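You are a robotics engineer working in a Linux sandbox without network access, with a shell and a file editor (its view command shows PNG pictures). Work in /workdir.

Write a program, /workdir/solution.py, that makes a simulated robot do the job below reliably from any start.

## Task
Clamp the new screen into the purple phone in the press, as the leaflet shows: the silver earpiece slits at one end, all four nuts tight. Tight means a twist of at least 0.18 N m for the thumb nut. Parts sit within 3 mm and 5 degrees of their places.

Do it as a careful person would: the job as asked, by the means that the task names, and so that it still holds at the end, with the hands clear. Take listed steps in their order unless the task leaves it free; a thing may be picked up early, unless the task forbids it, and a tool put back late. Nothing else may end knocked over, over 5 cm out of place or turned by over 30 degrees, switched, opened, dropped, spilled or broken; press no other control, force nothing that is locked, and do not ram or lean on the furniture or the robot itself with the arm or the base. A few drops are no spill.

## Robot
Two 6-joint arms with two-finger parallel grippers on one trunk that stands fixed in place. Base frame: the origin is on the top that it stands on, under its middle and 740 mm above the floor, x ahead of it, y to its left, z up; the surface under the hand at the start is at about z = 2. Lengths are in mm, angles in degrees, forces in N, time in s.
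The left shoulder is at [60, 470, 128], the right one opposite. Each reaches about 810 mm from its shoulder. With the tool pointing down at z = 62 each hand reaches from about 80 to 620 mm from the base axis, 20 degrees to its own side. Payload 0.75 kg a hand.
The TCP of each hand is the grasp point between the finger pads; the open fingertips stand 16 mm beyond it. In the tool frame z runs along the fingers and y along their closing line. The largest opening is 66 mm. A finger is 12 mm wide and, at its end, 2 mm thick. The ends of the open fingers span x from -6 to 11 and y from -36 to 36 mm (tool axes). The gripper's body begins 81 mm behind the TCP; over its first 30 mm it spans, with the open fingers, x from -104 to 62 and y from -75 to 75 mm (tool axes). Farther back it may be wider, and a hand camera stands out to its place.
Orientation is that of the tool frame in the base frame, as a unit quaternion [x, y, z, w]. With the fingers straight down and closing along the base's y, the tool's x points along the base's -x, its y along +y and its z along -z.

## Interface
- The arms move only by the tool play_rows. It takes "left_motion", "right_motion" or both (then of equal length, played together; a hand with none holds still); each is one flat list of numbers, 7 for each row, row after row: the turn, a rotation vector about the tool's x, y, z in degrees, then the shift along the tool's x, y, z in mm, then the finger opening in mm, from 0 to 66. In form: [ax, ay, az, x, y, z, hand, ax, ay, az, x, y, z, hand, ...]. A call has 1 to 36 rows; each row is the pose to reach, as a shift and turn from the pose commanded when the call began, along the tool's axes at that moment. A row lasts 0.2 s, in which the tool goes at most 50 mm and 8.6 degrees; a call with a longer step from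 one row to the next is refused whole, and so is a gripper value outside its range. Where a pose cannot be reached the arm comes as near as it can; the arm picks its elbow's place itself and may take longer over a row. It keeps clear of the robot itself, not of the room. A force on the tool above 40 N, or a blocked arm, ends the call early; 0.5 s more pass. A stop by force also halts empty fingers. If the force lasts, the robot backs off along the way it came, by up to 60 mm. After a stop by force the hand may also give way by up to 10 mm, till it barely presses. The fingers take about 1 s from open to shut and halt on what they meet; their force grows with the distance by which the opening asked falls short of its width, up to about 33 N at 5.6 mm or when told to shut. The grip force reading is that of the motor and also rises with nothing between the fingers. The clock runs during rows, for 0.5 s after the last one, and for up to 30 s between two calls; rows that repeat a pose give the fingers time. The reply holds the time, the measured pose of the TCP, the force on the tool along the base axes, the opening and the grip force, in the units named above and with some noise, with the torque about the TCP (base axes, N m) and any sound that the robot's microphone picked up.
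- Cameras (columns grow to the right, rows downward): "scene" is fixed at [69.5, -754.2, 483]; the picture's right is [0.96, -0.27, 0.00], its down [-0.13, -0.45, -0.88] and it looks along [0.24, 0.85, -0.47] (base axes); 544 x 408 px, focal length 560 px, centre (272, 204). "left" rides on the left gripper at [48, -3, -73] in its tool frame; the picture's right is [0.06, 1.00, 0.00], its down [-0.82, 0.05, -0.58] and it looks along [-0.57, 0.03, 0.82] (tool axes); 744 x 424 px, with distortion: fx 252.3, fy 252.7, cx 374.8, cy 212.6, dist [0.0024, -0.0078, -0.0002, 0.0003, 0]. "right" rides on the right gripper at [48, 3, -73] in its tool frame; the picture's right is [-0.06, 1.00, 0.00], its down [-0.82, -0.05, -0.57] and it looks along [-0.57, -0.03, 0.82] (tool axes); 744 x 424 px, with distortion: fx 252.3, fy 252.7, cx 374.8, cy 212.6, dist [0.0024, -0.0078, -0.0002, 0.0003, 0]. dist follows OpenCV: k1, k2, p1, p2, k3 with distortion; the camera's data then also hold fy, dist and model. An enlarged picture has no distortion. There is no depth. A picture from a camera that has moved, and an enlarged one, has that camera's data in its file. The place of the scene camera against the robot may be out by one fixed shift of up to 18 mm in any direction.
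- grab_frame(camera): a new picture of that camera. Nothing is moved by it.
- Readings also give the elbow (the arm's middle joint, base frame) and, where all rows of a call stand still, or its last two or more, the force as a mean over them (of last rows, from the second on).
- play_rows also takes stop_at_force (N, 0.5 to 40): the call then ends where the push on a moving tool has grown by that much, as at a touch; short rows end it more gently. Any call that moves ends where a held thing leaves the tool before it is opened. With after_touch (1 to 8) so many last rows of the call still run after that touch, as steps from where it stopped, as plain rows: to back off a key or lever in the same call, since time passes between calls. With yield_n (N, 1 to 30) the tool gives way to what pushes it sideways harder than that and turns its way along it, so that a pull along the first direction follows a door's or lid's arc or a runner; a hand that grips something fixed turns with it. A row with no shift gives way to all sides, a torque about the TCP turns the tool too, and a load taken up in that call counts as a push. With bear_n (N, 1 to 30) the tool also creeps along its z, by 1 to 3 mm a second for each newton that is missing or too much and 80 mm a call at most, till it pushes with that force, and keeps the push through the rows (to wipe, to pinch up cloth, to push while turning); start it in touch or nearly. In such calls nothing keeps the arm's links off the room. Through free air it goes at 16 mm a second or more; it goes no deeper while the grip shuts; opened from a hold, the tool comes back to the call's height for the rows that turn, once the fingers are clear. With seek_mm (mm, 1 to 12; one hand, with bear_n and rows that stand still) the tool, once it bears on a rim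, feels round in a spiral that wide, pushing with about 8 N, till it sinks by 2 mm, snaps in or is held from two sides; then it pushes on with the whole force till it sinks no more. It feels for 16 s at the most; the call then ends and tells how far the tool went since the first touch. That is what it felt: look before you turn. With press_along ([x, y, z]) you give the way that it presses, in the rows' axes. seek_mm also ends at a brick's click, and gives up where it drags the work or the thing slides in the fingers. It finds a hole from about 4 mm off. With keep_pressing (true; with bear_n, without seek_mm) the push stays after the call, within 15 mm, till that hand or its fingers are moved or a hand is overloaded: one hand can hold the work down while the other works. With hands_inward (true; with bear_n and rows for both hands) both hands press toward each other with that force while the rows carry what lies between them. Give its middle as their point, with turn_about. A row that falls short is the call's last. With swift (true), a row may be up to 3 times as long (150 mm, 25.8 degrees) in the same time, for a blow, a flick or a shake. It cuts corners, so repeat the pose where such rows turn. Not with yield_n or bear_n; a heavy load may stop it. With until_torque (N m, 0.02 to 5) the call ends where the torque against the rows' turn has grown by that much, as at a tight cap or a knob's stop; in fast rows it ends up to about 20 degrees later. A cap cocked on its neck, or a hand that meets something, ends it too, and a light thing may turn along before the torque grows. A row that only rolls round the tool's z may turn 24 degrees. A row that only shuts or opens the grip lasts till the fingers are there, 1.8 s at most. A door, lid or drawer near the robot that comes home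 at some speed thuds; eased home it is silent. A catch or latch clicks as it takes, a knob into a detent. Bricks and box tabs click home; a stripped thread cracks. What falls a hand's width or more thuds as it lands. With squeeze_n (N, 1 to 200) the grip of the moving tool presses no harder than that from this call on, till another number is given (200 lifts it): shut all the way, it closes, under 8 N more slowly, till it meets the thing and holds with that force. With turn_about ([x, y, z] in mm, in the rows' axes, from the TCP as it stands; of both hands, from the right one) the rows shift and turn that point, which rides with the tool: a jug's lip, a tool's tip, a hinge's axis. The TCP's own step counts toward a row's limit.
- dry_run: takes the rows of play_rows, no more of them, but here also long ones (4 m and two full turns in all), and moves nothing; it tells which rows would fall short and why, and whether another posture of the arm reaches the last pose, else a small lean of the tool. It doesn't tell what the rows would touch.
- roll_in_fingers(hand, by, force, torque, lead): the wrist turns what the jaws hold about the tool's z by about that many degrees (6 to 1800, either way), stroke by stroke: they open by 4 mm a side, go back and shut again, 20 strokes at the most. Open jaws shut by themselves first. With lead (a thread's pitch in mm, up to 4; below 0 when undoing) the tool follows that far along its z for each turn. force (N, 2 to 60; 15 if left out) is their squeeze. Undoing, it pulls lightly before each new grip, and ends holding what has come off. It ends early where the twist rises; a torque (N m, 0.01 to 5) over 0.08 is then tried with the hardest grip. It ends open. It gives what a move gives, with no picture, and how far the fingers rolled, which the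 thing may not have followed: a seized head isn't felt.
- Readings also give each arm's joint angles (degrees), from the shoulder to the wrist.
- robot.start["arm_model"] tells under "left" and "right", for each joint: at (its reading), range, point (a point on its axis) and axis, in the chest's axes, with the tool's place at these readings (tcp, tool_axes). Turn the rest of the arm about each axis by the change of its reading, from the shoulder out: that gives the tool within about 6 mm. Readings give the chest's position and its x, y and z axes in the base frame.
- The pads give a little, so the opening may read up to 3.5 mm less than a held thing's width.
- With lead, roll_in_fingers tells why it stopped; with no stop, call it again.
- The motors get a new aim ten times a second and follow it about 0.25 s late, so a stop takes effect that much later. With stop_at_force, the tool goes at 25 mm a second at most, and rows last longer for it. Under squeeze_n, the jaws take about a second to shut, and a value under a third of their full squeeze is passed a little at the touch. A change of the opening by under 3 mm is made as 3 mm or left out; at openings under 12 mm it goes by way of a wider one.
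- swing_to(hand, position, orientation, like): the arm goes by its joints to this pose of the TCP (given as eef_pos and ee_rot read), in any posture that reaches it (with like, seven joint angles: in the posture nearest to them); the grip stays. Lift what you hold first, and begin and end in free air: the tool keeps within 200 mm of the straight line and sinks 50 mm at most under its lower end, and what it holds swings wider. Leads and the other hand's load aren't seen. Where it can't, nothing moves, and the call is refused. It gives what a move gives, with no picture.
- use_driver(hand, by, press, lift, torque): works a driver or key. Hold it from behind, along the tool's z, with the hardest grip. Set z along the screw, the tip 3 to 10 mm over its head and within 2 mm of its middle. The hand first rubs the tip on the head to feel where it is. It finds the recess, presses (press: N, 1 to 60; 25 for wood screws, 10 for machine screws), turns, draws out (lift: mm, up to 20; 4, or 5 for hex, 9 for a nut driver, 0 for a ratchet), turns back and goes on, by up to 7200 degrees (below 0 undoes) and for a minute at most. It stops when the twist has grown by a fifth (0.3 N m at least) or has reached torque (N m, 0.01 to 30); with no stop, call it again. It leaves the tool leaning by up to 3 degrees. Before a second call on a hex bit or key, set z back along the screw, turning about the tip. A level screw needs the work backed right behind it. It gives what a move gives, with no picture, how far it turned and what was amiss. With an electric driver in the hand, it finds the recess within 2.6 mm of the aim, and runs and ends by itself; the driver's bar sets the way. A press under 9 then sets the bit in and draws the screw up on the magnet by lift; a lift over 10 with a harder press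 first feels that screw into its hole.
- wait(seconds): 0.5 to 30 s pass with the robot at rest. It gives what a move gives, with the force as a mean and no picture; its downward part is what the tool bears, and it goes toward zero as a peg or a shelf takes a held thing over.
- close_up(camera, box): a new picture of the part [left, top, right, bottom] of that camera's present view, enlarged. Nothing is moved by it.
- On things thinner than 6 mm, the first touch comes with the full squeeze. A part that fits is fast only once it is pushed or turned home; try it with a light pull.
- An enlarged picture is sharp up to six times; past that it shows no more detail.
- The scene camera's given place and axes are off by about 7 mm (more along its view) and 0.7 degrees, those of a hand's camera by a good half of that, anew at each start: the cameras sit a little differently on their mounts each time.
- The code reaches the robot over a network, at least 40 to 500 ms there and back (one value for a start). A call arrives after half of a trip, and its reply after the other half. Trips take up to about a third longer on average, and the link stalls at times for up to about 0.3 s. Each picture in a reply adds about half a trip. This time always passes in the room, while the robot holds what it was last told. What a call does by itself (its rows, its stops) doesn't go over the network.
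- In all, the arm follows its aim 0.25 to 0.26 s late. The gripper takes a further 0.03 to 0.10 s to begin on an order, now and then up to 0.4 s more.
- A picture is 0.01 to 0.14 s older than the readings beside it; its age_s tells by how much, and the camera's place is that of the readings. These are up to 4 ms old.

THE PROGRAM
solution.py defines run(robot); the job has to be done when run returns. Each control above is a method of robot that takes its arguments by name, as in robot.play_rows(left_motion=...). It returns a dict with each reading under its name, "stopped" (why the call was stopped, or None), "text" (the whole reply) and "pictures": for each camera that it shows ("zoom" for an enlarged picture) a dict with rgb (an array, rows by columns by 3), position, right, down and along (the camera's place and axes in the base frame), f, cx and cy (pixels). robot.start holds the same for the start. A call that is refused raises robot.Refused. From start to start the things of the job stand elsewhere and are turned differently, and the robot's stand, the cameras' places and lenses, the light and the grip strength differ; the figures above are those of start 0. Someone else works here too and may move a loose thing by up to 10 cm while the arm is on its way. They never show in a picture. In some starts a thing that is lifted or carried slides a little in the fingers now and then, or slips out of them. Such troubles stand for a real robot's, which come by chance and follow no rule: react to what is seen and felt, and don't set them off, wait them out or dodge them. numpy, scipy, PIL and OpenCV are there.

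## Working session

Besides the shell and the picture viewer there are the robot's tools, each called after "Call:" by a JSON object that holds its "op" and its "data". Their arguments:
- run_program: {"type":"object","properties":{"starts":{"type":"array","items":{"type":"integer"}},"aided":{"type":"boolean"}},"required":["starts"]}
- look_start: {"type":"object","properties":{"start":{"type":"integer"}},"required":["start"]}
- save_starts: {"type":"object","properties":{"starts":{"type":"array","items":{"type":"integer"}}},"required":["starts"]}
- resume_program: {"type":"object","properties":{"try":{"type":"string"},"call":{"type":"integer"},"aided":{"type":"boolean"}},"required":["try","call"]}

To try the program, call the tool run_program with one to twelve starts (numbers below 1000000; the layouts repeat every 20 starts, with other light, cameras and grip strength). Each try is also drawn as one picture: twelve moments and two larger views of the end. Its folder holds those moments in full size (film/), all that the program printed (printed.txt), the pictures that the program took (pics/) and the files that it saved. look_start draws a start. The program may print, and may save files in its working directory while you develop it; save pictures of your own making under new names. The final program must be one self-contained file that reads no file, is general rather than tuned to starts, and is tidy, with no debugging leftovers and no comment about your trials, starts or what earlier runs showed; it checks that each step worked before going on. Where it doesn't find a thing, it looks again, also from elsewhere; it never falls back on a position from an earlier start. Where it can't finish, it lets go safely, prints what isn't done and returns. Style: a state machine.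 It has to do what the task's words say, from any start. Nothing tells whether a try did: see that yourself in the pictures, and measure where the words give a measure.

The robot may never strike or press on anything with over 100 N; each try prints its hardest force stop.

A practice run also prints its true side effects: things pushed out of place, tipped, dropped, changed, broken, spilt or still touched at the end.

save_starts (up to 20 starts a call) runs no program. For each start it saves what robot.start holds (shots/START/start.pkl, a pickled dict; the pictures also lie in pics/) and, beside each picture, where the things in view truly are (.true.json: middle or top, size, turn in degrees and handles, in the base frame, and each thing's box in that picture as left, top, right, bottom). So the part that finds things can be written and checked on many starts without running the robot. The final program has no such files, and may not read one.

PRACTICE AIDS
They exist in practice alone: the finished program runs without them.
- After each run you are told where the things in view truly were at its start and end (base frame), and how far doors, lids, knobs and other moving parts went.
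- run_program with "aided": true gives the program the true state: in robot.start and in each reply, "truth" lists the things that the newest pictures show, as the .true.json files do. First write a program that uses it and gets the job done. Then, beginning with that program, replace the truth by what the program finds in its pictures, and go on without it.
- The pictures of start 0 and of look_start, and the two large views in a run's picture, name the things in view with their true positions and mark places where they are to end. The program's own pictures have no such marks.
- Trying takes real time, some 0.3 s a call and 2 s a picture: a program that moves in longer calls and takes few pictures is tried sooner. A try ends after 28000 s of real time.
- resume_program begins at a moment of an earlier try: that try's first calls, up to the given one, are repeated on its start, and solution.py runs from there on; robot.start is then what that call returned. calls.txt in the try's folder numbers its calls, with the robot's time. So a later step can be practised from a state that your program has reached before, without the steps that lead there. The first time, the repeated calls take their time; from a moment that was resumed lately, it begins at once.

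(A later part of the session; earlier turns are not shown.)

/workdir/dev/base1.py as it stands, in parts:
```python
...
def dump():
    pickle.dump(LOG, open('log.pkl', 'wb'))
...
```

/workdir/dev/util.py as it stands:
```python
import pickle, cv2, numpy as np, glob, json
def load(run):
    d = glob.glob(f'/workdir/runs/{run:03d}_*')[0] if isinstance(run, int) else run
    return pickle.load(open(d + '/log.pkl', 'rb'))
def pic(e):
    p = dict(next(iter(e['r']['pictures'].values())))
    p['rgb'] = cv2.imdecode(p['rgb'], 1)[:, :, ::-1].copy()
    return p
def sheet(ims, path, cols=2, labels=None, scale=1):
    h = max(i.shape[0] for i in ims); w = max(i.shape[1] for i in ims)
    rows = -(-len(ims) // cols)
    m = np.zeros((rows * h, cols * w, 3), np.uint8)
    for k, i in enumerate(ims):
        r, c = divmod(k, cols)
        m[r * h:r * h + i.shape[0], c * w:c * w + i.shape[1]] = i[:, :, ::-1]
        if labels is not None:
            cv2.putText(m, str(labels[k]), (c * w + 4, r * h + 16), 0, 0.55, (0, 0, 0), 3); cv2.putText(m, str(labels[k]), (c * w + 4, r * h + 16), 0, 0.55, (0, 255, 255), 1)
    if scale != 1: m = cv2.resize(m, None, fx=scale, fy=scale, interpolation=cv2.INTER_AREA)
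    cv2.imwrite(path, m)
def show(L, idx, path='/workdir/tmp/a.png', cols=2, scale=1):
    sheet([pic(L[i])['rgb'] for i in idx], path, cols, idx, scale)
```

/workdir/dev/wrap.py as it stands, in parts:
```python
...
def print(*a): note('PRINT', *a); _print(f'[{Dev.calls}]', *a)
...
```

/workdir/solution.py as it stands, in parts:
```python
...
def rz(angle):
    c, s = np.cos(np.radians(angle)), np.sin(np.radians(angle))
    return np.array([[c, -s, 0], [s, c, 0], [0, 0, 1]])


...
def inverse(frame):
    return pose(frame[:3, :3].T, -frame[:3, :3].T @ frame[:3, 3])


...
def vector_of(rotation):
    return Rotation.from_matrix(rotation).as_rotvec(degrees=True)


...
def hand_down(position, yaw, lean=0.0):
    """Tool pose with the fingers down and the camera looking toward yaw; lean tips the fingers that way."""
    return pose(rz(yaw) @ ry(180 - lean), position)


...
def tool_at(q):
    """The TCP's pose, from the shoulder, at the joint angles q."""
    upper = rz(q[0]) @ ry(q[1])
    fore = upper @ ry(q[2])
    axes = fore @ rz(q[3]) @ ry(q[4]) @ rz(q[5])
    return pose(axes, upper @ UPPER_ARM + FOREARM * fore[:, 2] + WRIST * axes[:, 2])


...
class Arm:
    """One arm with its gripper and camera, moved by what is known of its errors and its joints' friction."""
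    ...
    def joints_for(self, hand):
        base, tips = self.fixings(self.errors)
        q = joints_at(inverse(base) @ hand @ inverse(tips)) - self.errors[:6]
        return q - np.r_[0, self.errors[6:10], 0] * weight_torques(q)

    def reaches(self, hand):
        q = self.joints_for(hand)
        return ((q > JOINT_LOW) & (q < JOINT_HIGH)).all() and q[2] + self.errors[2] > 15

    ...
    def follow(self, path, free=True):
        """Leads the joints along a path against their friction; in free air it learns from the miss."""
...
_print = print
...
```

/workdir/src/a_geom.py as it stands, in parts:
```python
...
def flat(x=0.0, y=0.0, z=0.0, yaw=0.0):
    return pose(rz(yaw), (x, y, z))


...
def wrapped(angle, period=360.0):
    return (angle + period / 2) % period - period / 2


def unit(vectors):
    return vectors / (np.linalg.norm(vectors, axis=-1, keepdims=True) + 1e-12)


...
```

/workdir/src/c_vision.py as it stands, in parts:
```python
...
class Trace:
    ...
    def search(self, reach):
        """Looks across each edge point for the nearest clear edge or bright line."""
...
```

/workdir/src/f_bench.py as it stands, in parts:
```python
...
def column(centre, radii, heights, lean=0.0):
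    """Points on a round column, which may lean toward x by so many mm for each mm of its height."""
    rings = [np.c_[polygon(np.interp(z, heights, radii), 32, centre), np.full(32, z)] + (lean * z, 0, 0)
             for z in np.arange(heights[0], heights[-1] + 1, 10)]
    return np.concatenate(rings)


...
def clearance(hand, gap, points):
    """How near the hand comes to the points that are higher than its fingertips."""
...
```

```bash
cd /workdir && sed -n '185,207p;347,416p' runs/035_start55/notes.txt | cut -c1-230; echo ......; sed -n '517,552p;637,648p' runs/035_start55/notes.txt | cut -c1-260
```

```text
[162 288] STATE approach corner stop right place 3 cost 5.8 lean 0 shift None at [-3.  -6.5]
[163 293]   move l 16 to [359.6 468.6 234.6] dq [ 67.5  -3.1 -30.3   5.7  50.6 -26.7] miss [ 0.09  0.85 -0.33 -0.36 -1.36 -3.41] F [1.5, 0.0, -1.5] w 35.3
[165 302]   move r 20 to [119.6 -13.3  45.5] dq [ 82.6  36.6 -10.1  -0.6 -26.3 -85.8] miss [-0.25  0.01 -0.1   0.58 -1.03 -1.64] F [0.3, -0.4, -1.5] w 38.5
[166 302]   locate corner stop q0.97 n92 [122.95  -5.15   2.  ] gap [-0.33  0.21 -0.03 -0.27  1.36  0.87] tilt 5.9
[167 304] ODD play_rows {'right hand out of reach, approached as far as the arm can': "row 2 (row 2: the arm would meet the robot's body; short by 12.0 mm and 0.0 degrees)"}
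[168 305]   move r 2 to [119.7 -14.3  32.5] dq [ 0.1  2.1  1.4 -0.  -3.7  0.1] miss [-0.67 -0.11  0.02  0.97 -3.31 10.47] F [-0.7, -4.5, -1.2] w 38.5
[169 305]   locate corner stop q1.00 n95 [122.73  -6.12   1.91] gap [-0.08  0.01 -0.06 -0.22 -0.96 -0.09] tilt 5.9
[170 306] ODD play_rows {'right hand out of reach, approached as far as the arm can': "row 3 (row 3: the arm would meet the robot's body; short by 6.0 mm and 0.0 degrees)"}
[172 308] ODD play_rows {'right hand out of reach, approached as far as the arm can': "row 1 (row 1: the arm would meet the robot's body; short by 7.0 mm and 1.0 degrees)"}
[174 310] ODD play_rows {'right hand out of reach, approached as far as the arm can': "row 1 (row 1: the arm would meet the robot's body; short by 9.0 mm and 1.0 degrees)"}
[176 312] ODD play_rows {'right hand out of reach, approached as far as the arm can': "row 1 (row 1: the arm would meet the robot's body; short by 11.0 mm and 2.0 degrees)"}
[177 313]   hover 8 miss [ 0.19 -0.46  0.06  4.68 -0.12  2.62] trim [ 0.71  0.66  0.43  0.93 -1.12  0.53] F [0.5, 4.9, 1.2]
[177 313] STATE grasp
[178 315] ODD play_rows {'right hand out of reach, approached as far as the arm can': "row 4 (row 4: the arm would meet the robot's body; short by 4.0 mm and 0.0 degrees)"}
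[179 316]   sink z 5.3 miss [ 0.49 -0.49  0.08  4.83  0.08 10.16] F [-0.7, -4.1, -0.3] w 38.5
[180 317] ODD play_rows {'right hand out of reach, approached as far as the arm can': "row 3 (row 3: the arm would meet the robot's body; short by 5.0 mm and 0.0 degrees)"}
[181 318]   sink z 3.8 miss [ 0.99 -0.55  0.09  5.32  1.33 10.24] F [-0.2, -2.6, -0.4] w 38.5
[182 319] ODD play_rows {'right hand out of reach, approached as far as the arm can': "row 2 (row 2: the arm would meet the robot's body; short by 4.0 mm and 0.0 degrees)"}
[183 320]   sink z 2.3 miss [ 0.98 -0.55 -0.01  5.42  1.43 11.74] F [-0.3, -0.6, -0.3] w 38.5
[183 320] PRINT Setback in grasp: the fingers did not get down beside the corner stop
[183 320] STATE recover
[184 321]   fingers (39.0,) {} w 38.5 grip 0.1
[185 323]   move r 4 to [124.4 -10.9  32.1] dq [ 0.  -1.7 -1.4  0.   3.1 -0.1] miss [-0.21 -0.1   0.08  0.42 -0.42 -1.92] F [0.1, 4.5, -0.7] w 38.5
[311 475] STATE approach corner stop right place 3 cost 15.9 lean 0 shift None at [-3.  -6.5]
[312 483]   move r 9 to [119.7 -11.2  46.6] dq [ 0.3  0.2 -2.6 -0.3  6.4 -0.1] miss [ 0.06  0.06 -0.    1.14 -0.51 -1.52] F [-1.2, -2.4, -0.7] w 38.5
[313 483]   locate corner stop q1.00 n95 [122.85  -4.56   1.98] gap [-0.04  0.07  0.03  0.06  0.29 -0.1 ] tilt 5.8
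[314 484] ODD play_rows {'right hand out of reach, approached as far as the arm can': "row 1 (row 1: the arm would meet the robot's body; short by 4.0 mm and 0.0 degrees)"}
[315 485]   move r 2 to [119.1  -8.9  36.6] dq [ 0.2  2.1  1.7 -0.1 -3.7  0.2] miss [ 0.65 -0.09 -0.17  0.5   1.44 14.66] F [0.3, 1.2, -0.2] w 38.5
[316 485]   locate corner stop q1.00 n95 [122.8   -5.46   2.04] gap [-0.09 -0.06  0.   -0.05 -0.9   0.06] tilt 5.9
[317 487] ODD play_rows {'right hand out of reach, approached as far as the arm can': "row 1 (row 1: the arm would meet the robot's body; short by 30.0 mm and 2.0 degrees)"}
[319 489] ODD play_rows {'right hand out of reach, approached as far as the arm can': "row 1 (row 1: the arm would meet the robot's body; short by 35.0 mm and 3.0 degrees)"}
[321 490] ODD play_rows {'right hand out of reach, approached as far as the arm can': "row 1 (row 1: the arm would meet the robot's body; short by 36.0 mm and 3.0 degrees)"}
[323 492] ODD play_rows {'right hand out of reach, approached as far as the arm can': "row 1 (row 1: the arm would meet the robot's body; short by 38.0 mm and 3.0 degrees)"}
[324 493]   hover 8 miss [ 2.24 -0.26 -0.15  1.    7.12 15.37] trim [ 1.35  8.8   7.74  1.15 -7.81  0.05] F [-0.5, 4.4, 1.5]
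[324 493] STATE grasp
[325 495] ODD play_rows {'right hand out of reach, approached as far as the arm can': "row 4 (row 4: the arm would meet the robot's body; short by 5.0 mm and 0.0 degrees)"}
[325 495] REFUSED swing_to it found no way there; nothing moved
[325 495] PRINT Setback in grasp: it found no way there; nothing moved
[325 495] STATE recover
[326 496]   fingers (39.0,) {} w 38.5 grip 0.0
[327 498]   move r 4 to [119.8  -0.2  64.7] dq [ 0.  -1.4 -1.7  0.   3.2 -0. ] miss [-0.2  -0.01  0.01  0.52  3.56  9.74] F [-0.1, 0.7, -1.0] w 38.5
[327 498] STATE choose
[327 498] STATE approach corner stop right place 3 cost 17.3 lean 0 shift None at [-3.  -6.5]
[328 505]   move r 8 to [116.7  -8.3  58.8] dq [-0.   0.2  3.   0.  -1.6 -0.2] miss [ 0.07  0.05 -0.08 -1.94  2.98 10.78] F [-0.2, -2.7, -0.5] w 38.5
[329 505]   locate corner stop q1.00 n95 [122.85  -4.7    2.1 ] gap [ 0.03  0.07 -0.05  0.05  0.76  0.06] tilt 5.8
[330 508]   move r 3 to [117.8  -9.3  32.8] dq [-0.3  2.4  3.6 -0.1 -5.9 -0.2] miss [-0.34  0.03 -0.12 -0.83  1.23 10.7 ] F [0.1, -5.0, 0.3] w 38.5
[331 508]   locate corner stop q1.00 n95 [122.87  -5.56   2.02] gap [-0.12 -0.07 -0.01  0.02 -0.85 -0.08] tilt 5.9
[332 509] ODD play_rows {'right hand out of reach, approached as far as the arm can': "row 1 (row 1: the arm would meet the robot's body; short by 36.0 mm and 3.0 degrees)"}
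[334 511] ODD play_rows {'right hand out of reach, approached as far as the arm can': "row 1 (row 1: the arm would meet the robot's body; short by 44.0 mm and 3.0 degrees)"}
[336 513] ODD play_rows {'right hand out of reach, approached as far as the arm can': "row 1 (row 1: the arm would meet the robot's body; short by 45.0 mm and 3.0 degrees)"}
[338 515] ODD play_rows {'right hand out of reach, approached as far as the arm can': "row 1 (row 1: the arm would meet the robot's body; short by 34.0 mm and 3.0 degrees)"}
[339 516]   hover 8 miss [ 0.55 -0.07 -0.1  -0.52  5.73 16.94] trim [ 1.01 10.02  9.06  1.07 -9.13 -0.39] F [0.2, -0.9, 0.5]
[339 516] STATE grasp
[340 517] ODD play_rows {'right hand out of reach, approached as far as the arm can': "row 2 (row 2: the arm would meet the robot's body; short by 4.0 mm and 0.0 degrees)"}
[341 518]   sink z 5.4 miss [ 0.65 -0.08 -0.11 -0.5   5.86 26.15] F [-0.5, -2.1, 1.1] w 38.5
[342 519] ODD play_rows {'right hand out of reach, approached as far as the arm can': "row 2 (row 2: the arm would meet the robot's body; short by 5.0 mm and 0.0 degrees)"}
[343 520]   sink z 3.9 miss [ 0.65 -0.08 -0.11 -0.5   5.86 27.45] F [-0.6, -1.5, 0.1] w 38.5
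[344 521] ODD play_rows {'right hand out of reach, approached as far as the arm can': "row 2 (row 2: the arm would meet the robot's body; short by 5.0 mm and 0.0 degrees)"}
[345 522]   sink z 2.4 miss [ 0.65 -0.08 -0.11 -0.5   5.87 28.85] F [-0.5, -2.3, -0.1] w 38.5
[345 522] PRINT Setback in grasp: the fingers did not get down beside the corner stop
[345 522] STATE recover
[346 523]   fingers (39.0,) {} w 38.5 grip 0.1
[347 525]   move r 4 to [118.6  -6.4  46.1] dq [ 0.  -1.5 -1.7  0.   3.1 -0. ] miss [-0.4  -0.07  0.1   0.43 -0.95 -5.06] F [0.7, -0.3, -0.4] w 38.5
[347 525] STATE choose
[347 525] STATE approach corner stop right place 3 cost 18.8 lean 0 shift None at [-3.  -6.5]
[348 534]   move r 8 to [118.1 -12.3  45.9] dq [-0.1 -0.8  1.   0.1  0.1 -0.2] miss [-0.24  0.01  0.06 -0.59 -0.99 -2.12] F [-0.9, -3.3, -0.8] w 38.5
[349 534]   locate corner stop q0.96 n91 [123.33  -4.75   2.22] gap [ 0.12 -0.07 -0.05  0.46  0.81  0.2 ] tilt 6.0
[350 535] ODD play_rows {'right hand out of reach, approached as far as the arm can': "row 2 (row 2: the arm would meet the robot's body; short by 8.0 mm and 0.0 degrees)"}
[351 536]   move r 2 to [118.6 -11.7  26.1] dq [-0.1  2.   1.6 -0.  -3.8  0. ] miss [-0.05  0.    0.27 -0.54 -1.18  3.88] F [0.2, -4.2, 0.3] w 38.5
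[352 536]   locate corner stop q1.00 n95 [123.13  -4.39   1.95] gap [ 0.24 -0.01  0.12 -0.2   0.36 -0.27] tilt 6.0
[353 537] ODD play_rows {'right hand out of reach, approached as far as the arm can': "row 1 (row 1: the arm would meet the robot's body; short by 43.0 mm and 3.0 degrees)"}
[353 537] REFUSED swing_to it found no way there; nothing moved
[353 537] PRINT Setback in approach: it found no way there; nothing moved
[353 537] STATE recover
[354 539]   fingers (39.0,) {} w 38.5 grip 0.1
[354 539] STATE choose
[354 539] STATE approach corner stop right place 3 cost 20.4 lean 0 shift None at [-3.  -6.5]
[355 548]   move r 6 to [132.8  17.6 183. ] dq [ 0.7  4.9 11.9  0.5 -7.8  0.7] miss [ 10.23  -2.3   -0.68  13.9   27.8  135.06] F [0.5, -0.3, 0.8] w 38.5
[356 548]   locate corner stop q1.00 n95 [122.72  -6.75   2.45] gap [-0.69  0.22 -0.06 -0.41 -2.36  0.5 ] tilt 5.8
[357 552]   move r 11 to [133.4  19.  156.8] dq [  0.7   8.3  17.7   0.9 -15.6   0.3] miss [  9.94  -2.19  -0.22  14.87  31.56 134.33] F [-0.2, -4.3, -0.8] w 38.5
[358 552]   locate corner stop q1.00 n95 [122.66  -6.85   2.6 ] gap [-0.13  0.04  0.09 -0.07 -0.1   0.15] tilt 5.8
[359 554] ODD play_rows {'right hand out of reach, approached as far as the arm can': "row 7 (row 7: the arm would meet the robot's body; short by 5.0 mm and 0.0 degrees)"}
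[361 556] ODD play_rows {'right hand out of reach, approached as far as the arm can': "row 1 (row 1: the arm would meet the robot's body; short by 33.0 mm and 3.0 degrees)"}
[363 558] ODD play_rows {'right hand out of reach, approached as far as the arm can': "row 1 (row 1: the arm would meet the robot's body; short by 35.0 mm and 3.0 degrees)"}
[365 560] ODD play_rows {'right hand out of reach, approached as far as the arm can': "row 1 (row 1: the arm would meet the robot's body; short by 36.0 mm and 3.0 degrees)"}
[365 560] REFUSED swing_to it found no way there; nothing moved
[365 560] PRINT Setback in approach: it found no way there; nothing moved
[365 560] STATE recover
[366 562]   fingers (39.0,) {} w 38.5 grip 0.0
[366 562] STATE choose
[366 562] STATE approach corner stop left place 3 cost 20.2 lean 30 shift None at [-6.5 -2.6]
[368 575]   move r 18 to [ 363.8 -478.8  285.6] dq [-81.7 -28.8  20.9   0.2  22.1  86.7] miss [12.78 -2.14 -1.11  3.76 -8.79 47.6 ] F [-1.5, 0.6, -1.2] w 38.5
[369 580]   move l 21 to [114.7  -7.6  56.8] dq [-86.4  67.9 -65.    8.1  24.8  16.5] miss [-0.06  0.09 -0.01 -1.07  0.56  6.56] F [-0.8, 9.4, -0.6] w 39.2
......
[399 638] STATE approach corner stop right place 3 cost 0.9 lean 0 shift None at [-3.  -6.5]
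[400 647]   move l 15 to [361.  470.7 239.2] dq [ 68.2 -29.3  36.1   0.3  -6.4  -0.2] miss [-0.01 -0.05  0.27  1.    0.66  1.19] F [2.2, -0.5, 2.2] w 15.1
[401 653]   move r 17 to [240.1  14.9  60.1] dq [ 69.   46.7 -32.   -0.4 -14.1 -16.9] miss [-0.24 -0.19 -0.08 -0.96  0.41 -4.39] F [0.4, 0.3, 0.2] w 38.5
[402 653]   locate corner stop q0.95 n90 [246.83  10.8   17.95] gap [ 0.19  0.16 -0.16 -0.54 -0.27 -0.52] tilt 0.1
[402 653] STATE inspect
[403 655]   move r 3 to [239.8  13.7  70.8] dq [ 0.  -0.7 -2.1  0.   2.8 -0. ] miss [-0.51  0.07 -0.02 -0.25 -1.14 -6.2 ] F [-0.3, -2.5, -2.0] w 38.5
[404 655]   locate corner stop q0.95 n90 [246.78  11.03  18.22] gap [ 0.01 -0.04  0.03 -0.05  0.23  0.27] tilt 0.1
[405 655]   press q0.96 n158 [ 0.04  0.07 -0.03  0.86  0.27  0.13] sd [0.08 0.09 0.14]
[405 655]   MIS inspect corner stop [0.56 0.19 0.02 3.68] [-0.04  0.55  0.19]
[405 655] PRINT The corner stop does not sit well.
[405 655] STATE choose
[405 655] STATE approach corner stop right place 3 cost 0.8 lean 0 shift None at [-3.  -6.5]
[406 659]   move r 7 to [238.9  15.2  61. ] dq [-0.2 -0.1  1.4  0.4 -2.  -0.2] miss [ 0.02 -0.08 -0.11 -1.6   0.82 -3.17] F [0.4, 2.6, -0.1] w 38.5
[407 659]   locate corner stop q0.97 n92 [246.86  10.98  18.07] gap [ 0.14 -0.03 -0.05  0.08 -0.06 -0.15] tilt 0.2
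[408 661]   move r 2 to [238.8  14.9  35.3] dq [-0.3  1.2  2.4  0.1 -3.6 -0.3] miss [ 0.05  0.03  0.37 -1.79  0.5  -2.73] F [0.4, 0.0, -0.4] w 38.5
[409 661]   locate corner stop q0.97 n92 [246.82  10.84  17.75] gap [-0.01  0.09  0.07 -0.04 -0.13 -0.32] tilt 0.2
[410 662] ODD play_rows {'stopped': 'stopped in row 4 (right hand): the force on the tool passed its limit at 46 N (the readings are from after the stop); the commanded pose is now the measured one', 'stops so far': '1, the hardest at 46 N', 'stopped in row 4 
[410 662] PRINT Setback in approach: the right arm was stopped: stopped in row 4 (right hand): the force on the tool passed its limit at 46 N (the readings are from after the stop); the commanded pose is now the measured one
[410 662] STATE recover
[411 663] ODD play_rows {'stops so far': '1, the hardest at 46 N'}
[411 663]   fingers (39.0,) {} w 38.5 grip 0.1
[412 664] ODD swing_to {'stops so far': '1, the hardest at 46 N'}
[413 666] ODD play_rows {'stops so far': '1, the hardest at 46 N'}
[413 666]   move r 4 to [237.5   9.4  33.7] dq [ 0.  -1.3 -1.7  0.   3.  -0. ] miss [-0.41  0.04 -0.1  -0.18 -0.94 -4.15] F [0.3, 0.2, -0.1] w 38.5
[413 666] STATE choose
[413 666] STATE approach corner stop right place 3 cost 2.9 lean 10 shift None at [-2.95 -6.5 ]
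[414 670] ODD play_rows {'stops so far': '1, the hardest at 46 N'}
[414 670]   move r 11 to [240.3  14.5  62.7] dq [ -1.4  -8.5   9.1   3.3 -11.   -2.3] miss [ 0.04  0.06 -0.08 -0.17  0.28 -2.28] F [-0.5, -1.3, 0.4] w 38.5
[415 670]   locate corner stop q0.95 n90 [246.65  11.04  17.94] gap [ 0.05 -0.09 -0.01 -0.18  0.19  0.19] tilt 0.2
[416 672] ODD play_rows {'stops so far': '1, the hardest at 46 N'}
[416 672]   move r 2 to [240.8  13.8  36.9] dq [ 0.   1.5  2.2  0.  -3.7 -0.2] miss [ 0.01 -0.03 -0.05  0.44 -0.57 -2.24] F [0.3, -0.9, 0.6] w 38.5
[417 672]   locate corner stop q0.96 n91 [246.78  10.79  17.63] gap [-0.03  0.1  -0.01  0.13 -0.25 -0.31] tilt 0.2
[418 673] ODD play_rows {'stopped': 'stopped in row 4 (right hand): the force on the tool passed its limit at 55 N (the readings are from after the stop); the commanded pose is now the measured one', 'stops so far': '2, the hardest at 55 N', 'stopped in row 4 
[418 673] PRINT Setback in approach: the right arm was stopped: stopped in row 4 (right hand): the force on the tool passed its limit at 55 N (the readings are from after the stop); the commanded pose is now the measured one
[418 673] STATE recover
[419 674] ODD play_rows {'stops so far': '2, the hardest at 55 N'}
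[445 727] PRINT The corner stop does not sit well.
[445 727] STATE choose
[445 727] STATE approach corner stop right place 3 cost 2.4 lean 0 shift None at [-3.  -6.5]
[446 730] ODD play_rows {'stops so far': '2, the hardest at 55 N'}
[446 730]   move r 6 to [237.5  11.5  69. ] dq [-0.4  0.5  0.2  1.2 -0.8 -0.7] miss [-0.16 -0.25  0.37 -0.61 -0.5  -0.25] F [0.3, 0.7, 1.2] w 38.5
[447 730]   locate corner stop q1.00 n90 [246.06  10.99  25.83] gap [ 0.16 -0.76 -0.06  0.21 -0.21  0.04] tilt 21.3
[448 732] ODD play_rows {'stops so far': '2, the hardest at 55 N'}
[448 732]   move r 2 to [236.8  11.6  43. ] dq [ 0.1  1.8  2.4 -1.5 -4.   2.7] miss [ 0.01 -0.25  0.47 -1.52 -0.22 -0.23] F [1.0, -1.0, -1.0] w 38.5
[449 732]   locate corner stop q1.00 n95 [246.14  11.22  25.81] gap [ 0.27 -0.12 -0.    0.07  0.23 -0.02] tilt 21.5
[450 734] ODD play_rows {'stopped': 'stopped in row 4 (right hand): the force on the tool passed its limit at 57 N (the readings are from after the stop); the commanded pose is now the measured one', 'stops so far': '3, the hardest at 57 N', 'stopped in row 4 
[450 734] PRINT Setback in approach: the right arm was stopped: stopped in row 4 (right hand): the force on the tool passed its limit at 57 N (the readings are from after the stop); the commanded pose is now the measured one
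[450 734] STATE recover
```

View /workdir/runs/035_start55/film.png

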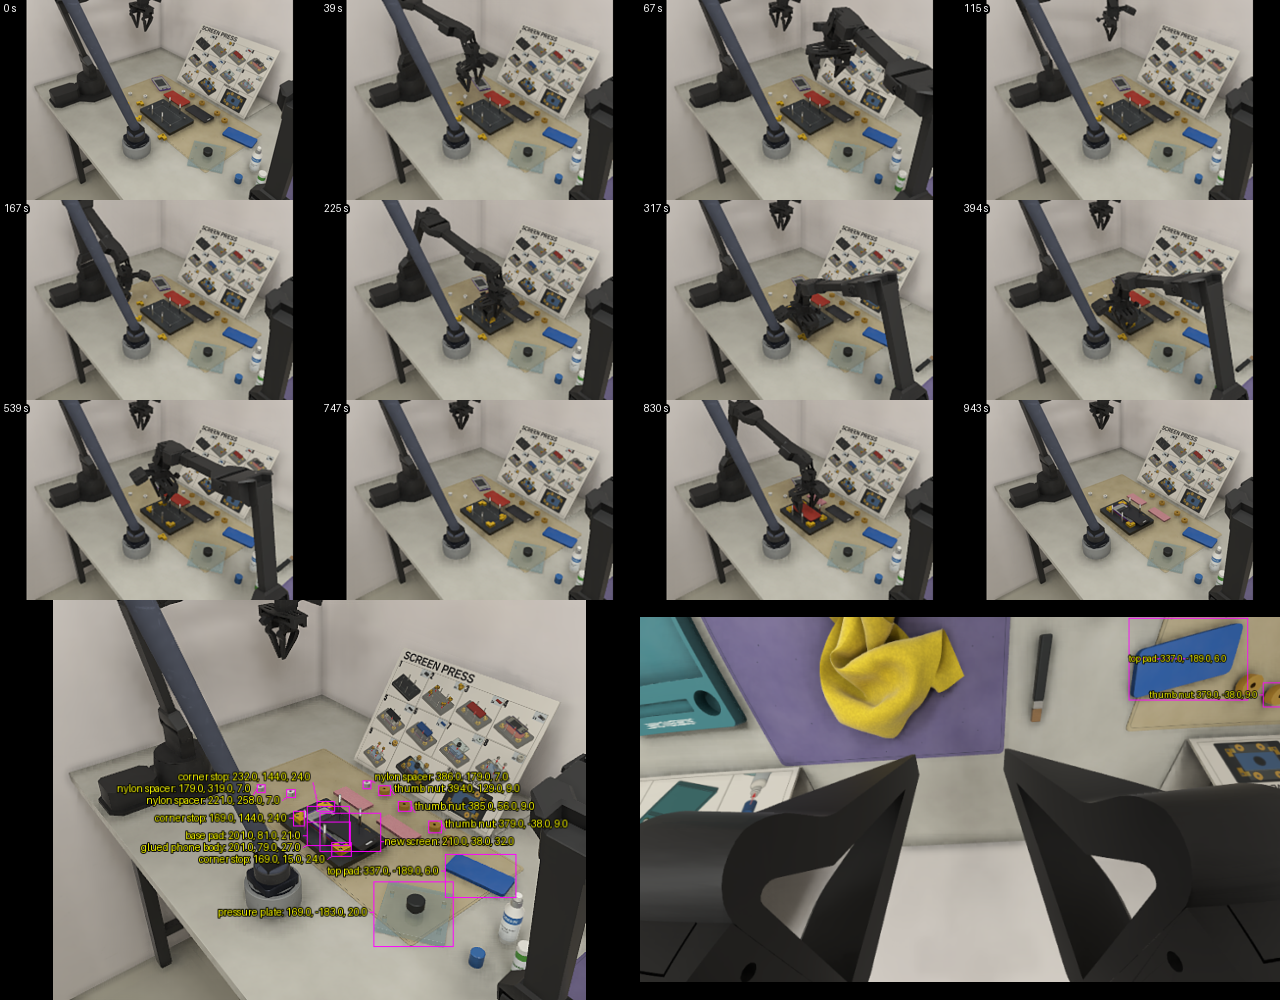

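```bash
cd /workdir && for f in runs/0[23]*/notes.txt; do n=$(grep -c "would meet" $f); m=$(grep -c "out of reach" $f); [ $m -gt 0 ] && echo "$f meet $n reach $m"; done; grep -h "out of reach" runs/0[23]*/notes.txt | grep -v "would meet" | sed -E 's/.*can.: //; s/[0-9.]+/N/g' | cut -c1-170 | sort | uniq -c | sort -rn | head; grep -h "  hover" runs/03[2-5]*/notes.txt | grep -v 055 | sed -E 's/.*trim \[([^]]*)\].*/\1/' | python3 -c "
import sys,numpy as np
a=np.array([[float(x) for x in l.split()] for l in sys.stdin]); print(len(a)); print(np.percentile(np.abs(a),[50,90,99,99.5],axis=0).round(2))"
```

```text
runs/035_start55/notes.txt meet 75 reach 76
      1 'row N (row N: the arm is stretched; short by N mm and N degrees)'}
1560
[[0.07 0.11 0.14 0.08 0.14 0.11]
 [0.19 0.31 0.39 0.22 0.39 0.3 ]
 [0.56 0.52 0.77 0.41 0.7  0.5 ]
 [0.75 0.9  1.15 0.96 1.34 0.58]]
```

```bash
cd /workdir && cat dev/lib.py | head -40; ls exp dev; cat build.py
```

```text
import sys, glob, pickle, json, os
for f in sorted(glob.glob('/workdir/src/[a-z]_*.py')): exec(compile(open(f).read(), f, 'exec'))
from util import load, pic, sheet, show
np.set_printoptions(precision=2, suppress=True, linewidth=200)
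def cam_read(p): return pose(Rotation.from_matrix(np.c_[p['right'], p['down'], p['along']]).as_matrix(), p['position'])
def drawn(shot, items, scale=1):
    im = np.clip(shot.image, 0, 255).astype(np.uint8).copy()
    im[shot.masked > 0] = (im[shot.masked > 0] * 0.7 + np.array([0, 0, 60])).astype(np.uint8)
    if scale != 1: im = cv2.resize(im, None, fx=scale, fy=scale, interpolation=cv2.INTER_CUBIC)
    for shape, frame in items:
        t = Trace(shot, shape, frame).search(2)
        for u, ok, d in zip(t.pixels, t.found, t.offset):
            u = (u + 0.5) * scale - 0.5
            cv2.circle(im, tuple(int(a) for a in np.round(u * 16)), 20, (0, 255, 0) if ok and abs(d) < 1 else (255, 0, 255) if ok else (0, 120, 255), -1, cv2.LINE_AA, 4)
    return im
from scipy.optimize import least_squares
def bundle(groups, build, par, free, reaches=(8, 4, 2, 2), spread=(1e3,) * 6, verbose=True):
    """groups: list of [frame, shots, extra]; build(par, extra) -> Shape with a constant number of points"""
    par = dict(par); prior = np.diag(1 / np.array(spread, float) ** 2); g0 = [g[0].copy() for g in groups]
    for reach in reaches:
        data = []; cache = {}
        for g in groups:
            ts = []
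            for s in g[1]:
                key = getattr(s, 'g', g[2])
                if key not in cache:
                    sh = build(par, key); dP = []
                    for k in free:
                        p2 = dict(par); p2[k] += 1e-5; s2 = build(p2, key)
                        if len(s2.points) != len(sh.points): p2[k] -= 2e-5; dP.append((sh.points - build(p2, key).points) / 1e-5)
                        else: dP.append((s2.points - sh.points) / 1e-5)
                    cache[key] = sh, np.array(dP).reshape(len(free), len(sh.points), 3)
                sh, dP = cache[key]
                t = Trace(s, sh, g[0]).search(reach)
                eye = apply(inverse(g[0]), s.eye); keep = sh.visible_from(eye); keep[keep] = s.shows(apply(g[0], sh.points[keep]))
                t.dP = dP[:, keep]; t.P0 = t.points.copy(); ts.append(t)
            data.append(ts)
        xp = np.zeros(len(free)); G = len(groups); n = 6 * G + len(free)
        for sweep in range(5):
            H = np.eye(n) * 1e-3; b = np.zeros(n); allr = []
dev:
base0.py
base1.py
data.py
ed.py
fitdev.py
lib.py
mock.py
t_arm.py
t_base.py
t_bolt0.py
t_bolt1.py
t_cal1.py
t_cal2.py
t_cal3.py
t_cal4.py
t_col.py
t_cramp.py
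t_cramp2.py
t_db.py
t_drag.py
t_fall.py
t_fing.py
t_fing2.py
t_fing3.py
t_fk.py
t_fric.py
t_fric2.py
t_hov.py
t_inhand.py
t_insp.py
t_lens.py
t_lens2.py
t_lens3.py
t_nut.py
t_obst.py
t_obst2.py
t_off.py
t_parts.py
t_parts2.py
t_parts3.py
t_pfit.py
t_plan.py
t_press0.py
t_press1.py
t_press2.py
t_press3.py
t_press4.py
t_probe.py
t_pz.py
t_pz2.py
t_read.py
t_rec.py
t_refit.py
t_rim.py
t_rim2.py
t_roll.py
t_scr.py
t_see.py
t_servo.py
t_servo2.py
t_servo3.py
t_sink.py
t_size.py
t_size2.py
t_size3.py
t_slide.py
t_slide2.py
t_slit.py
t_squash.py
t_station.py
t_survey.py
t_text.py
t_views.py
util.py
v.py
vv.py
wrap.py

exp:
drops.py
noise.py
nut.py
probe.py
push.py
servo.py
tight.py
tight2.py
"""build.py [final] | [resume RUN CALL STATE] [set 'python code'] [exp file]"""
import sys, glob, pickle, base64, zlib
src = '\n\n'.join(open(f).read().rstrip('\n') + '\n' for f in sorted(glob.glob('/workdir/src/*.py')))
a = sys.argv[1:]
if a[:1] != ['final']:
    settings = ''
    while a:
        if a[0] == 'resume':
            d = glob.glob(f'/workdir/runs/{a[1]}*')[0]; cps = pickle.load(open(d + '/dev.pkl', 'rb'))['cps']
            key = next(k for k in cps if k[0] == int(a[2]) and (k[1] == a[3] or not any(j == (int(a[2]), a[3]) for j in cps)))
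            log = pickle.load(open(d + '/dev.pkl', 'rb'))['log']; last = [r for c, n, kw, r in log if c <= key[0] and 'left_eef_pos' in r][-1]
            settings += f'RESUME.append(({key[0]}, {a[3]!r}, {base64.b64encode(zlib.compress(cps[key]))!r}, {last["left_eef_pos"] + last["right_eef_pos"] + [last["t"]]!r}))\n'; print(d, key); a = a[4:]
        elif a[0] == 'set': settings += a[1] + '\n'; a = a[2:]
        elif a[0] == 'exp': settings += open(a[1]).read() + '\n'; a = a[2:]
    src += open('/workdir/dev/wrap.py').read().replace('#SETTINGS', settings)
compile(src, 'solution.py', 'exec'); open('/workdir/solution.py', 'w').write(src); print(len(src.splitlines()), 'lines')
```

```bash
cd /workdir && cat > exp/body.py <<'EOF'
def EXP_run(robot):
    out = []
    for name in ('right', 'left'):
        arm = Arm(robot, name)
        arm.follow(np.linspace(arm.q, arm.joints_for(hand_down((260, -60 * (name == 'right') + 60 * (name == 'left'), 200), 0)), 8)[1:])
        for z, lean in ((5, 0), (40, 0), (115, 0), (5, 20), (5, -20)):
            for bearing in (-60, -25, 0, 25, 60):
                for yaw in range(0, 360, 45):
                    hands = [hand_down(rz(bearing) @ (r, 0, z), yaw, lean) for r in np.arange(250, 70, -6)]
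                    qs = [arm.joints_for(h) for h in hands]
                    shifts = [inverse(tool_at(arm.aim)) @ tool_at(q) for q in qs]
                    rows = np.concatenate([np.r_[vector_of(s[:3, :3]), s[:3, 3], 39] for s in shifts])
                    try: r = robot.dry_run(**{name + '_motion': rows.tolist()})
                    except robot.Refused as e: r = dict(text='REFUSED ' + str(e))
                    out.append((name, z, lean, bearing, yaw, hands, [arm.reaches(h) for h in hands], r['text']))
            if name == 'left': break
        arm.follow(np.linspace(arm.q, arm.joints_for(hand_down(arm.shoulder + (300, 0, 110), 0)), 12)[1:])
    pickle.dump(out, open('body.pkl', 'wb'))
    for o in out[::60]: _print(o[:5], o[-1][:600])
EOF
python3 build.py exp exp/body.py && echo "run = EXP_run" >> solution.py
```

```text
1950 lines
```

Call:
{"op": "run_program", "data": {"starts": [55]}}

```text
start 55: the program crashed; ended at 5 s after 2 calls; force stops 0; side effects: none; picture: runs/036_start55/film.png
truly, at the start (base frame, mm): corner stop middle [103.0, 142.0, 7.0], turned -137.0 degrees; corner stop middle [169.0, 223.0, 8.0], turned -14.0 degrees; corner stop middle [106.0, -13.0, 7.0], turned -12.0 degrees; base pad middle [320.0, 152.0, 12.0], turned -90.0 degrees; glued phone body middle [352.0, 308.0, 6.0], turned -108.0 degrees; new screen middle [320.0, 8.0, 10.0], turned -90.0 degrees; top pad middle [337.0, -189.0, 6.0], turned -78.0 degrees; pressure plate middle [169.0, -183.0, 20.0], turned 34.0 degrees; nylon spacer middle [386.0, 179.0, 7.0], turned 143.0 degrees; nylon spacer middle [179.0, 319.0, 7.0], turned -114.0 degrees; nylon spacer middle [221.0, 258.0, 7.0], turned -112.0 degrees; thumb nut middle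 [394.0, 129.0, 9.0], turned -114.0 degrees; thumb nut middle [385.0, 56.0, 9.0], turned -103.0 degrees; thumb nut middle [379.0, -38.0, 9.0], turned -92.0 degrees; thumb nut middle [366.0, -89.0, 9.0], turned 154.0 degrees; dust brush middle [350.0, -368.0, 7.0], turned 0.0 degrees
truly, at the end (base frame, mm): corner stop middle [103.0, 142.0, 7.0], turned -137.0 degrees; corner stop middle [169.0, 223.0, 8.0], turned -14.0 degrees; corner stop middle [106.0, -13.0, 7.0], turned -12.0 degrees; base pad middle [320.0, 152.0, 12.0], turned -90.0 degrees; glued phone body middle [352.0, 308.0, 6.0], turned -108.0 degrees; new screen middle [320.0, 8.0, 10.0], turned -90.0 degrees; top pad middle [337.0, -189.0, 6.0], turned -78.0 degrees; pressure plate middle [169.0, -183.0, 20.0], turned 34.0 degrees; nylon spacer middle [386.0, 179.0, 7.0], turned 143.0 degrees; nylon spacer middle [179.0, 319.0, 7.0], turned -114.0 degrees; nylon spacer middle [221.0, 258.0, 7.0], turned -112.0 degrees; thumb nut middle [394.0, 129.0, 9.0], turned -114.0 degrees; thumb nut middle [385.0, 56.0, 9.0], turned -103.0 degrees; thumb nut middle [379.0, -38.0, 9.0], turned -92.0 degrees; thumb nut middle [366.0, -89.0, 9.0], turned 154.0 degrees; press base middle [200.0, 80.0, 35.0], turned -90.0 degrees
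Traceback (most recent call last):
  File "solution.py", line 1915, in EXP_run
    arm.follow(np.linspace(arm.q, arm.joints_for(hand_down((260, -60 * (name == 'right') + 60 * (name == 'left'), 200), 0)), 8)[1:])
    ~~~~~~~~~~^^^^^^^^^^^^^^^^^^^^^^^^^^^^^^^^^^^^^^^^^^^^^^^^^^^^^^^^^^^^^^^^^^^^^^^^^^^^^^^^^^^^^^^^^^^^^^^^^^^^^^^^^^^^^^^^^^^^^^
  File "solution.py", line 1861, in g
    if after: after(self, r, st, *a, **k)
              ~~~~~^^^^^^^^^^^^^^^^^^^^^^
  File "solution.py", line 1877, in _follow
    last = Dev.log[-1][3]
           ~~~~~~~^^^^
IndexError: list index out of range
```

```bash
cd /workdir && python3 build.py final && (echo; echo "import pickle; _print = print"; cat exp/body.py; echo "run = EXP_run") >> solution.py
```

```text
1822 lines
```

Call:
{"op": "run_program", "data": {"starts": [55], "aided": true}}

```text
start 55: the program ran to its end; ended at 82 s after 246 calls; force stops 0; side effects: none; picture: runs/037_start55/film.png
truly, at the start (base frame, mm): corner stop middle [103.0, 142.0, 7.0], turned -137.0 degrees; corner stop middle [169.0, 223.0, 8.0], turned -14.0 degrees; corner stop middle [106.0, -13.0, 7.0], turned -12.0 degrees; base pad middle [320.0, 152.0, 12.0], turned -90.0 degrees; glued phone body middle [352.0, 308.0, 6.0], turned -108.0 degrees; new screen middle [320.0, 8.0, 10.0], turned -90.0 degrees; top pad middle [337.0, -189.0, 6.0], turned -78.0 degrees; pressure plate middle [169.0, -183.0, 20.0], turned 34.0 degrees; nylon spacer middle [386.0, 179.0, 7.0], turned 143.0 degrees; nylon spacer middle [179.0, 319.0, 7.0], turned -114.0 degrees; nylon spacer middle [221.0, 258.0, 7.0], turned -112.0 degrees; thumb nut middle [394.0, 129.0, 9.0], turned -114.0 degrees; thumb nut middle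 [385.0, 56.0, 9.0], turned -103.0 degrees; thumb nut middle [379.0, -38.0, 9.0], turned -92.0 degrees; thumb nut middle [366.0, -89.0, 9.0], turned 154.0 degrees; dust brush middle [350.0, -368.0, 7.0], turned 0.0 degrees
truly, at the end (base frame, mm): corner stop middle [103.0, 142.0, 7.0], turned -137.0 degrees; corner stop middle [169.0, 223.0, 8.0], turned -14.0 degrees; corner stop middle [106.0, -13.0, 7.0], turned -12.0 degrees; base pad middle [320.0, 152.0, 12.0], turned -90.0 degrees; glued phone body middle [352.0, 308.0, 6.0], turned -108.0 degrees; new screen middle [320.0, 8.0, 10.0], turned -90.0 degrees; top pad middle [337.0, -189.0, 6.0], turned -78.0 degrees; pressure plate middle [169.0, -183.0, 20.0], turned 34.0 degrees; nylon spacer middle [386.0, 179.0, 7.0], turned 143.0 degrees; nylon spacer middle [179.0, 319.0, 7.0], turned -114.0 degrees; nylon spacer middle [221.0, 258.0, 7.0], turned -112.0 degrees; thumb nut middle [394.0, 129.0, 9.0], turned -114.0 degrees; thumb nut middle [385.0, 56.0, 9.0], turned -103.0 degrees; thumb nut middle [379.0, -38.0, 9.0], turned -92.0 degrees; thumb nut middle [366.0, -89.0, 9.0], turned 154.0 degrees; lens cloth middle [306.0, -571.0, 20.0], its own corners [[214.0, -540.0, 6.0], [228.0, -619.0, 13.0], [384.0, -572.0, 3.0], [337.0, -466.0, 3.0]], 27% lying open
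('right', 5, 0, -60, 0) right hand would fall short: row 26, 27, 28, 29, 30 (row 26: the arm would meet the robot's body; short by 7.0 mm and 0.0 degrees; no clear posture reaches the last pose from here)
('right', 40, 0, 0, 180) REFUSED row 21 goes too far
('right', 5, 20, -60, 0) right hand would fall short: row 24, 25, 26, 27, 28, 29, 30 (row 24: the arm would meet the robot's body; short by 9.0 mm and 0.0 degrees; no clear posture reaches the last pose from here)
('right', 5, -20, 0, 180) right hand would fall short: row 1, 2, 3, 4, 5, 6, 7, 8, 9, 10, 11, 12, 13, 14, 15, 16, 17, 18, 19, 20, 21, 22, 23, 24, 25, 26, 27, 28, 29, 30 (row 1: joint 6 at its end (1 is at the shoulder); short by 93.0 mm and 77.0 degrees; no clear posture reaches the last pose from here; it does with the tool turned by [-20.0, 21.0, -7.0] degrees about the base axes)
```

```bash
cd /workdir/dev && cat > t_body.py <<'EOF'
from lib import *
import re
out=pickle.load(open('/workdir/runs/037_start55/body.pkl','rb'))
trunk=np.concatenate([column((0, 0), (48, 48), (0, 50)), column((28, 0), (38, 28, 28), (60, 120, 400), lean=-0.5)])
B=[]
for name,z,lean,bearing,yaw,hands,reach,text in out:
    m=re.search(r"\(row (\d+): (.*?); short by ([\d.]+)",text)
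    if m and 'body' in m.group(2):
        k=int(m.group(1))-1; h=hands[k]; r=np.hypot(*h[:2,3]); s=float(m.group(3))
        B.append((name,z,lean,bearing,yaw,h,r+s,s))
        if lean==0 or bearing==0: print(name[0],z,lean,bearing,yaw,'rel',wrapped(yaw-bearing,360),'r',r.round(),'short',s,'clear',clearance(flat(*(s*unit(h[:3,3]*(1,1,0))))@h,39,trunk).round())
pickle.dump(B,open('/workdir/tmp/body.pkl','wb')); print(len(B))
EOF
python3 t_body.py | awk 'NR<=46 || NR%5==0' | column -c 200
```

```text
bash: column: command not found
```

```bash
cd /workdir/dev && python3 t_body.py | awk 'NR<=46 || NR%5==0' | paste - - | cut -c1-170
```

```text
r 5 0 -60 0 rel 60.0 r 100.0 short 7.0 clear 0.0	r 5 0 -60 45 rel 105.0 r 106.0 short 3.0 clear 0.0
r 5 0 -60 90 rel 150.0 r 76.0 short 5.0 clear 0.0	r 5 0 -60 135 rel -165.0 r 118.0 short 8.0 clear 2.0
r 5 0 -60 315 rel 15.0 r 76.0 short 6.0 clear 0.0	r 5 0 -25 0 rel 25.0 r 76.0 short 5.0 clear 0.0
r 5 0 -25 45 rel 70.0 r 106.0 short 4.0 clear 1.0	r 5 0 -25 90 rel 115.0 r 100.0 short 8.0 clear 0.0
r 5 0 -25 135 rel 160.0 r 100.0 short 6.0 clear 0.0	r 5 0 -25 270 rel -65.0 r 100.0 short 8.0 clear 0.0
r 5 0 0 0 rel 0.0 r 76.0 short 6.0 clear 0.0	r 5 0 0 45 rel 45.0 r 88.0 short 9.0 clear 0.0
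r 5 0 0 90 rel 90.0 r 100.0 short 6.0 clear 0.0	r 5 0 0 135 rel 135.0 r 88.0 short 9.0 clear 0.0
r 5 0 0 270 rel -90.0 r 100.0 short 6.0 clear 0.0	r 5 0 0 315 rel -45.0 r 88.0 short 9.0 clear 0.0
r 5 0 25 90 rel 65.0 r 100.0 short 9.0 clear 0.0	r 5 0 25 135 rel 110.0 r 106.0 short 3.0 clear 0.0
r 5 0 25 270 rel -115.0 r 100.0 short 9.0 clear 0.0	r 5 0 25 315 rel -70.0 r 100.0 short 9.0 clear 0.0
r 5 0 60 0 rel -60.0 r 100.0 short 7.0 clear 0.0	r 5 0 60 90 rel 30.0 r 76.0 short 6.0 clear 0.0
r 5 0 60 135 rel 75.0 r 106.0 short 4.0 clear 0.0	r 5 0 60 315 rel -105.0 r 106.0 short 4.0 clear 0.0
r 40 0 -60 0 rel 60.0 r 88.0 short 5.0 clear 0.0	r 40 0 -60 45 rel 105.0 r 88.0 short 5.0 clear 0.0
r 40 0 -60 135 rel -165.0 r 112.0 short 8.0 clear 9.0	r 40 0 -25 45 rel 70.0 r 88.0 short 5.0 clear 4.0
r 40 0 -25 90 rel 115.0 r 88.0 short 5.0 clear 0.0	r 40 0 -25 135 rel 160.0 r 82.0 short 4.0 clear 0.0
r 40 0 0 45 rel 45.0 r 76.0 short 7.0 clear 2.0	r 40 0 0 90 rel 90.0 r 88.0 short 3.0 clear 4.0
r 40 0 0 270 rel -90.0 r 88.0 short 4.0 clear 5.0	r 40 0 0 315 rel -45.0 r 76.0 short 7.0 clear 2.0
r 40 0 25 90 rel 65.0 r 88.0 short 4.0 clear 0.0	r 40 0 25 135 rel 110.0 r 88.0 short 6.0 clear 0.0
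r 40 0 25 315 rel -70.0 r 88.0 short 5.0 clear 4.0	r 40 0 60 0 rel -60.0 r 88.0 short 5.0 clear 0.0
r 40 0 60 135 rel 75.0 r 88.0 short 5.0 clear 0.0	r 40 0 60 315 rel -105.0 r 88.0 short 5.0 clear 0.0
r 115 0 -60 135 rel -165.0 r 94.0 short 7.0 clear 16.0	r 5 20 0 0 rel 0.0 r 118.0 short 9.0 clear 0.0
r 5 20 0 45 rel 45.0 r 112.0 short 5.0 clear 0.0	r 5 20 0 90 rel 90.0 r 100.0 short 6.0 clear 0.0
r 5 20 0 270 rel -90.0 r 100.0 short 6.0 clear 0.0	r 5 20 0 315 rel -45.0 r 112.0 short 6.0 clear 0.0
r 5 -20 0 270 rel -90.0 r 100.0 short 6.0 clear 0.0	l 5 0 -60 270 rel -30.0 r 76.0 short 5.0 clear 0.0
l 5 0 0 0 rel 0.0 r 76.0 short 6.0 clear 0.0	l 5 0 0 315 rel -45.0 r 88.0 short 9.0 clear 0.0
l 5 0 25 315 rel -70.0 r 106.0 short 4.0 clear 1.0	l 5 0 60 315 rel -105.0 r 106.0 short 4.0 clear 0.0
```

```bash
cd /workdir && cat src/a_geom.py | sed -n 1,99p; cat dev/t_plan.py
```

```text
"""Clamps a new screen into a phone in a screen press, with two arms and their hand cameras.

Lengths are in mm and angles in degrees. A pose is a 4 x 4 matrix. The world frame is the robot's
base frame; a part's frame lies in the middle of its underside (for a corner stop, under its hole).
"""
import copy
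import itertools

import cv2
import numpy as np
from scipy.optimize import linear_sum_assignment
from scipy.spatial import cKDTree
from scipy.spatial.transform import Rotation


# ---------------------------------------------------------------------------------------------
# Geometry
# ---------------------------------------------------------------------------------------------

def rx(angle):
    c, s = np.cos(np.radians(angle)), np.sin(np.radians(angle))
    return np.array([[1, 0, 0], [0, c, -s], [0, s, c]])


def ry(angle):
    c, s = np.cos(np.radians(angle)), np.sin(np.radians(angle))
    return np.array([[c, 0, s], [0, 1, 0], [-s, 0, c]])


def rz(angle):
    c, s = np.cos(np.radians(angle)), np.sin(np.radians(angle))
    return np.array([[c, -s, 0], [s, c, 0], [0, 0, 1]])


def pose(rotation, position):
    result = np.eye(4)
    result[:3, :3], result[:3, 3] = rotation, position
    return result


def flat(x=0.0, y=0.0, z=0.0, yaw=0.0):
    return pose(rz(yaw), (x, y, z))


def inverse(frame):
    return pose(frame[:3, :3].T, -frame[:3, :3].T @ frame[:3, 3])


def apply(frame, points):
    return np.asarray(points) @ frame[:3, :3].T + frame[:3, 3]


def turn_of(vector):
    return cv2.Rodrigues(np.radians(np.asarray(vector, float)))[0]


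def vector_of(rotation):
    return Rotation.from_matrix(rotation).as_rotvec(degrees=True)


def nudged(frame, step):
    """The frame turned about its own origin by step[:3] and shifted by step[3:], in outer axes."""
    return pose(turn_of(step[:3]) @ frame[:3, :3], frame[:3, 3] + step[3:])


def gap_between(frame, other):
    """The step that `nudged` needs to take `other` to `frame`."""
    return np.r_[vector_of(frame[:3, :3] @ other[:3, :3].T), frame[:3, 3] - other[:3, 3]]


def raised(frame, height):
    return flat(z=height) @ frame


def yaw_of(frame):
    return np.degrees(np.arctan2(frame[1, 0] - frame[0, 1], frame[0, 0] + frame[1, 1]))


def tilt_of(frame):
    return np.degrees(np.arccos(np.clip(frame[2, 2], -1, 1)))


def levelled(frame):
    return flat(*frame[:3, 3], yaw_of(frame))


def wrapped(angle, period=360.0):
    return (angle + period / 2) % period - period / 2


def unit(vectors):
    return vectors / (np.linalg.norm(vectors, axis=-1, keepdims=True) + 1e-12)


def hand_down(position, yaw, lean=0.0):
    """Tool pose with the fingers down and the camera looking toward yaw; lean tips the fingers that way."""
    return pose(rz(yaw) @ ry(180 - lean), position)


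from lib import *
import time
def truth(s):
    th=[]
    for c in ('scene','left','right'):
        for t in json.load(open(f'../shots/{s}/pics/000_{c}.true.json'))['things']:
            if not any(t['name']==u['name'] and t['centre']==u['centre'] for u in th): th.append(t)
    return th
K={'corner stop':STOP,'base pad':BASE_PAD,'glued phone body':PHONE,'new screen':SCREEN,'top pad':TOP_PAD,'pressure plate':PLATE,'nylon spacer':SPACER,'thumb nut':NUT}
class R: pass
def setup(s):
    rob=R(); rob.start=pickle.load(open(f'../shots/{s}/start.pkl','rb')); th=truth(s); d={t['name']:t for t in th}
    C=np.array([round((d['new screen']['centre'][0]-120)/50)*50, round((d['new screen']['centre'][1]+42)/50)*50+30])
    B=Bench([Arm(rob,'left'),Arm(rob,'right')],flat(*C,18))
    for t in th:
        k=K[t['name']]; F=flat(*t['centre'][:2],t['foot_top_z'][0],t['yaw']+(90 if k is STOP else 0))@flat(*-k.shape.middle[:2]); B.parts.append(Part(k,F))
    return B
if __name__=='__main__':
  for s in map(int,sys.argv[1:]):
    B=setup(s); out=[]; t0=time.time()
    for k in LEAFLET_ORDER:
        out.append('|')
        while B.loose(k):
            c=next_carry(B,k)
            if c is None: out.append('FAIL'+str([p.frame[:2,3].round() for p in B.loose(k)])); B.parts=[p for p in B.parts if p not in B.loose(k)]; break
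            lean=round(180-tilt_of(c.grip))
            out.append(f"{c.arm.name[0]}{c.cost:.0f}"+(f"/{lean}" if lean else '')+('' if c.place is not None else f"S({c.goal[0,3]:.0f},{c.goal[1,3]:.0f})"))
            c.part.place=c.place; c.part.frame=c.goal if c.place is not None else B.press@c.goal
    print(s,B.origin[:2],' '.join(out),round(time.time()-t0),flush=True)
```

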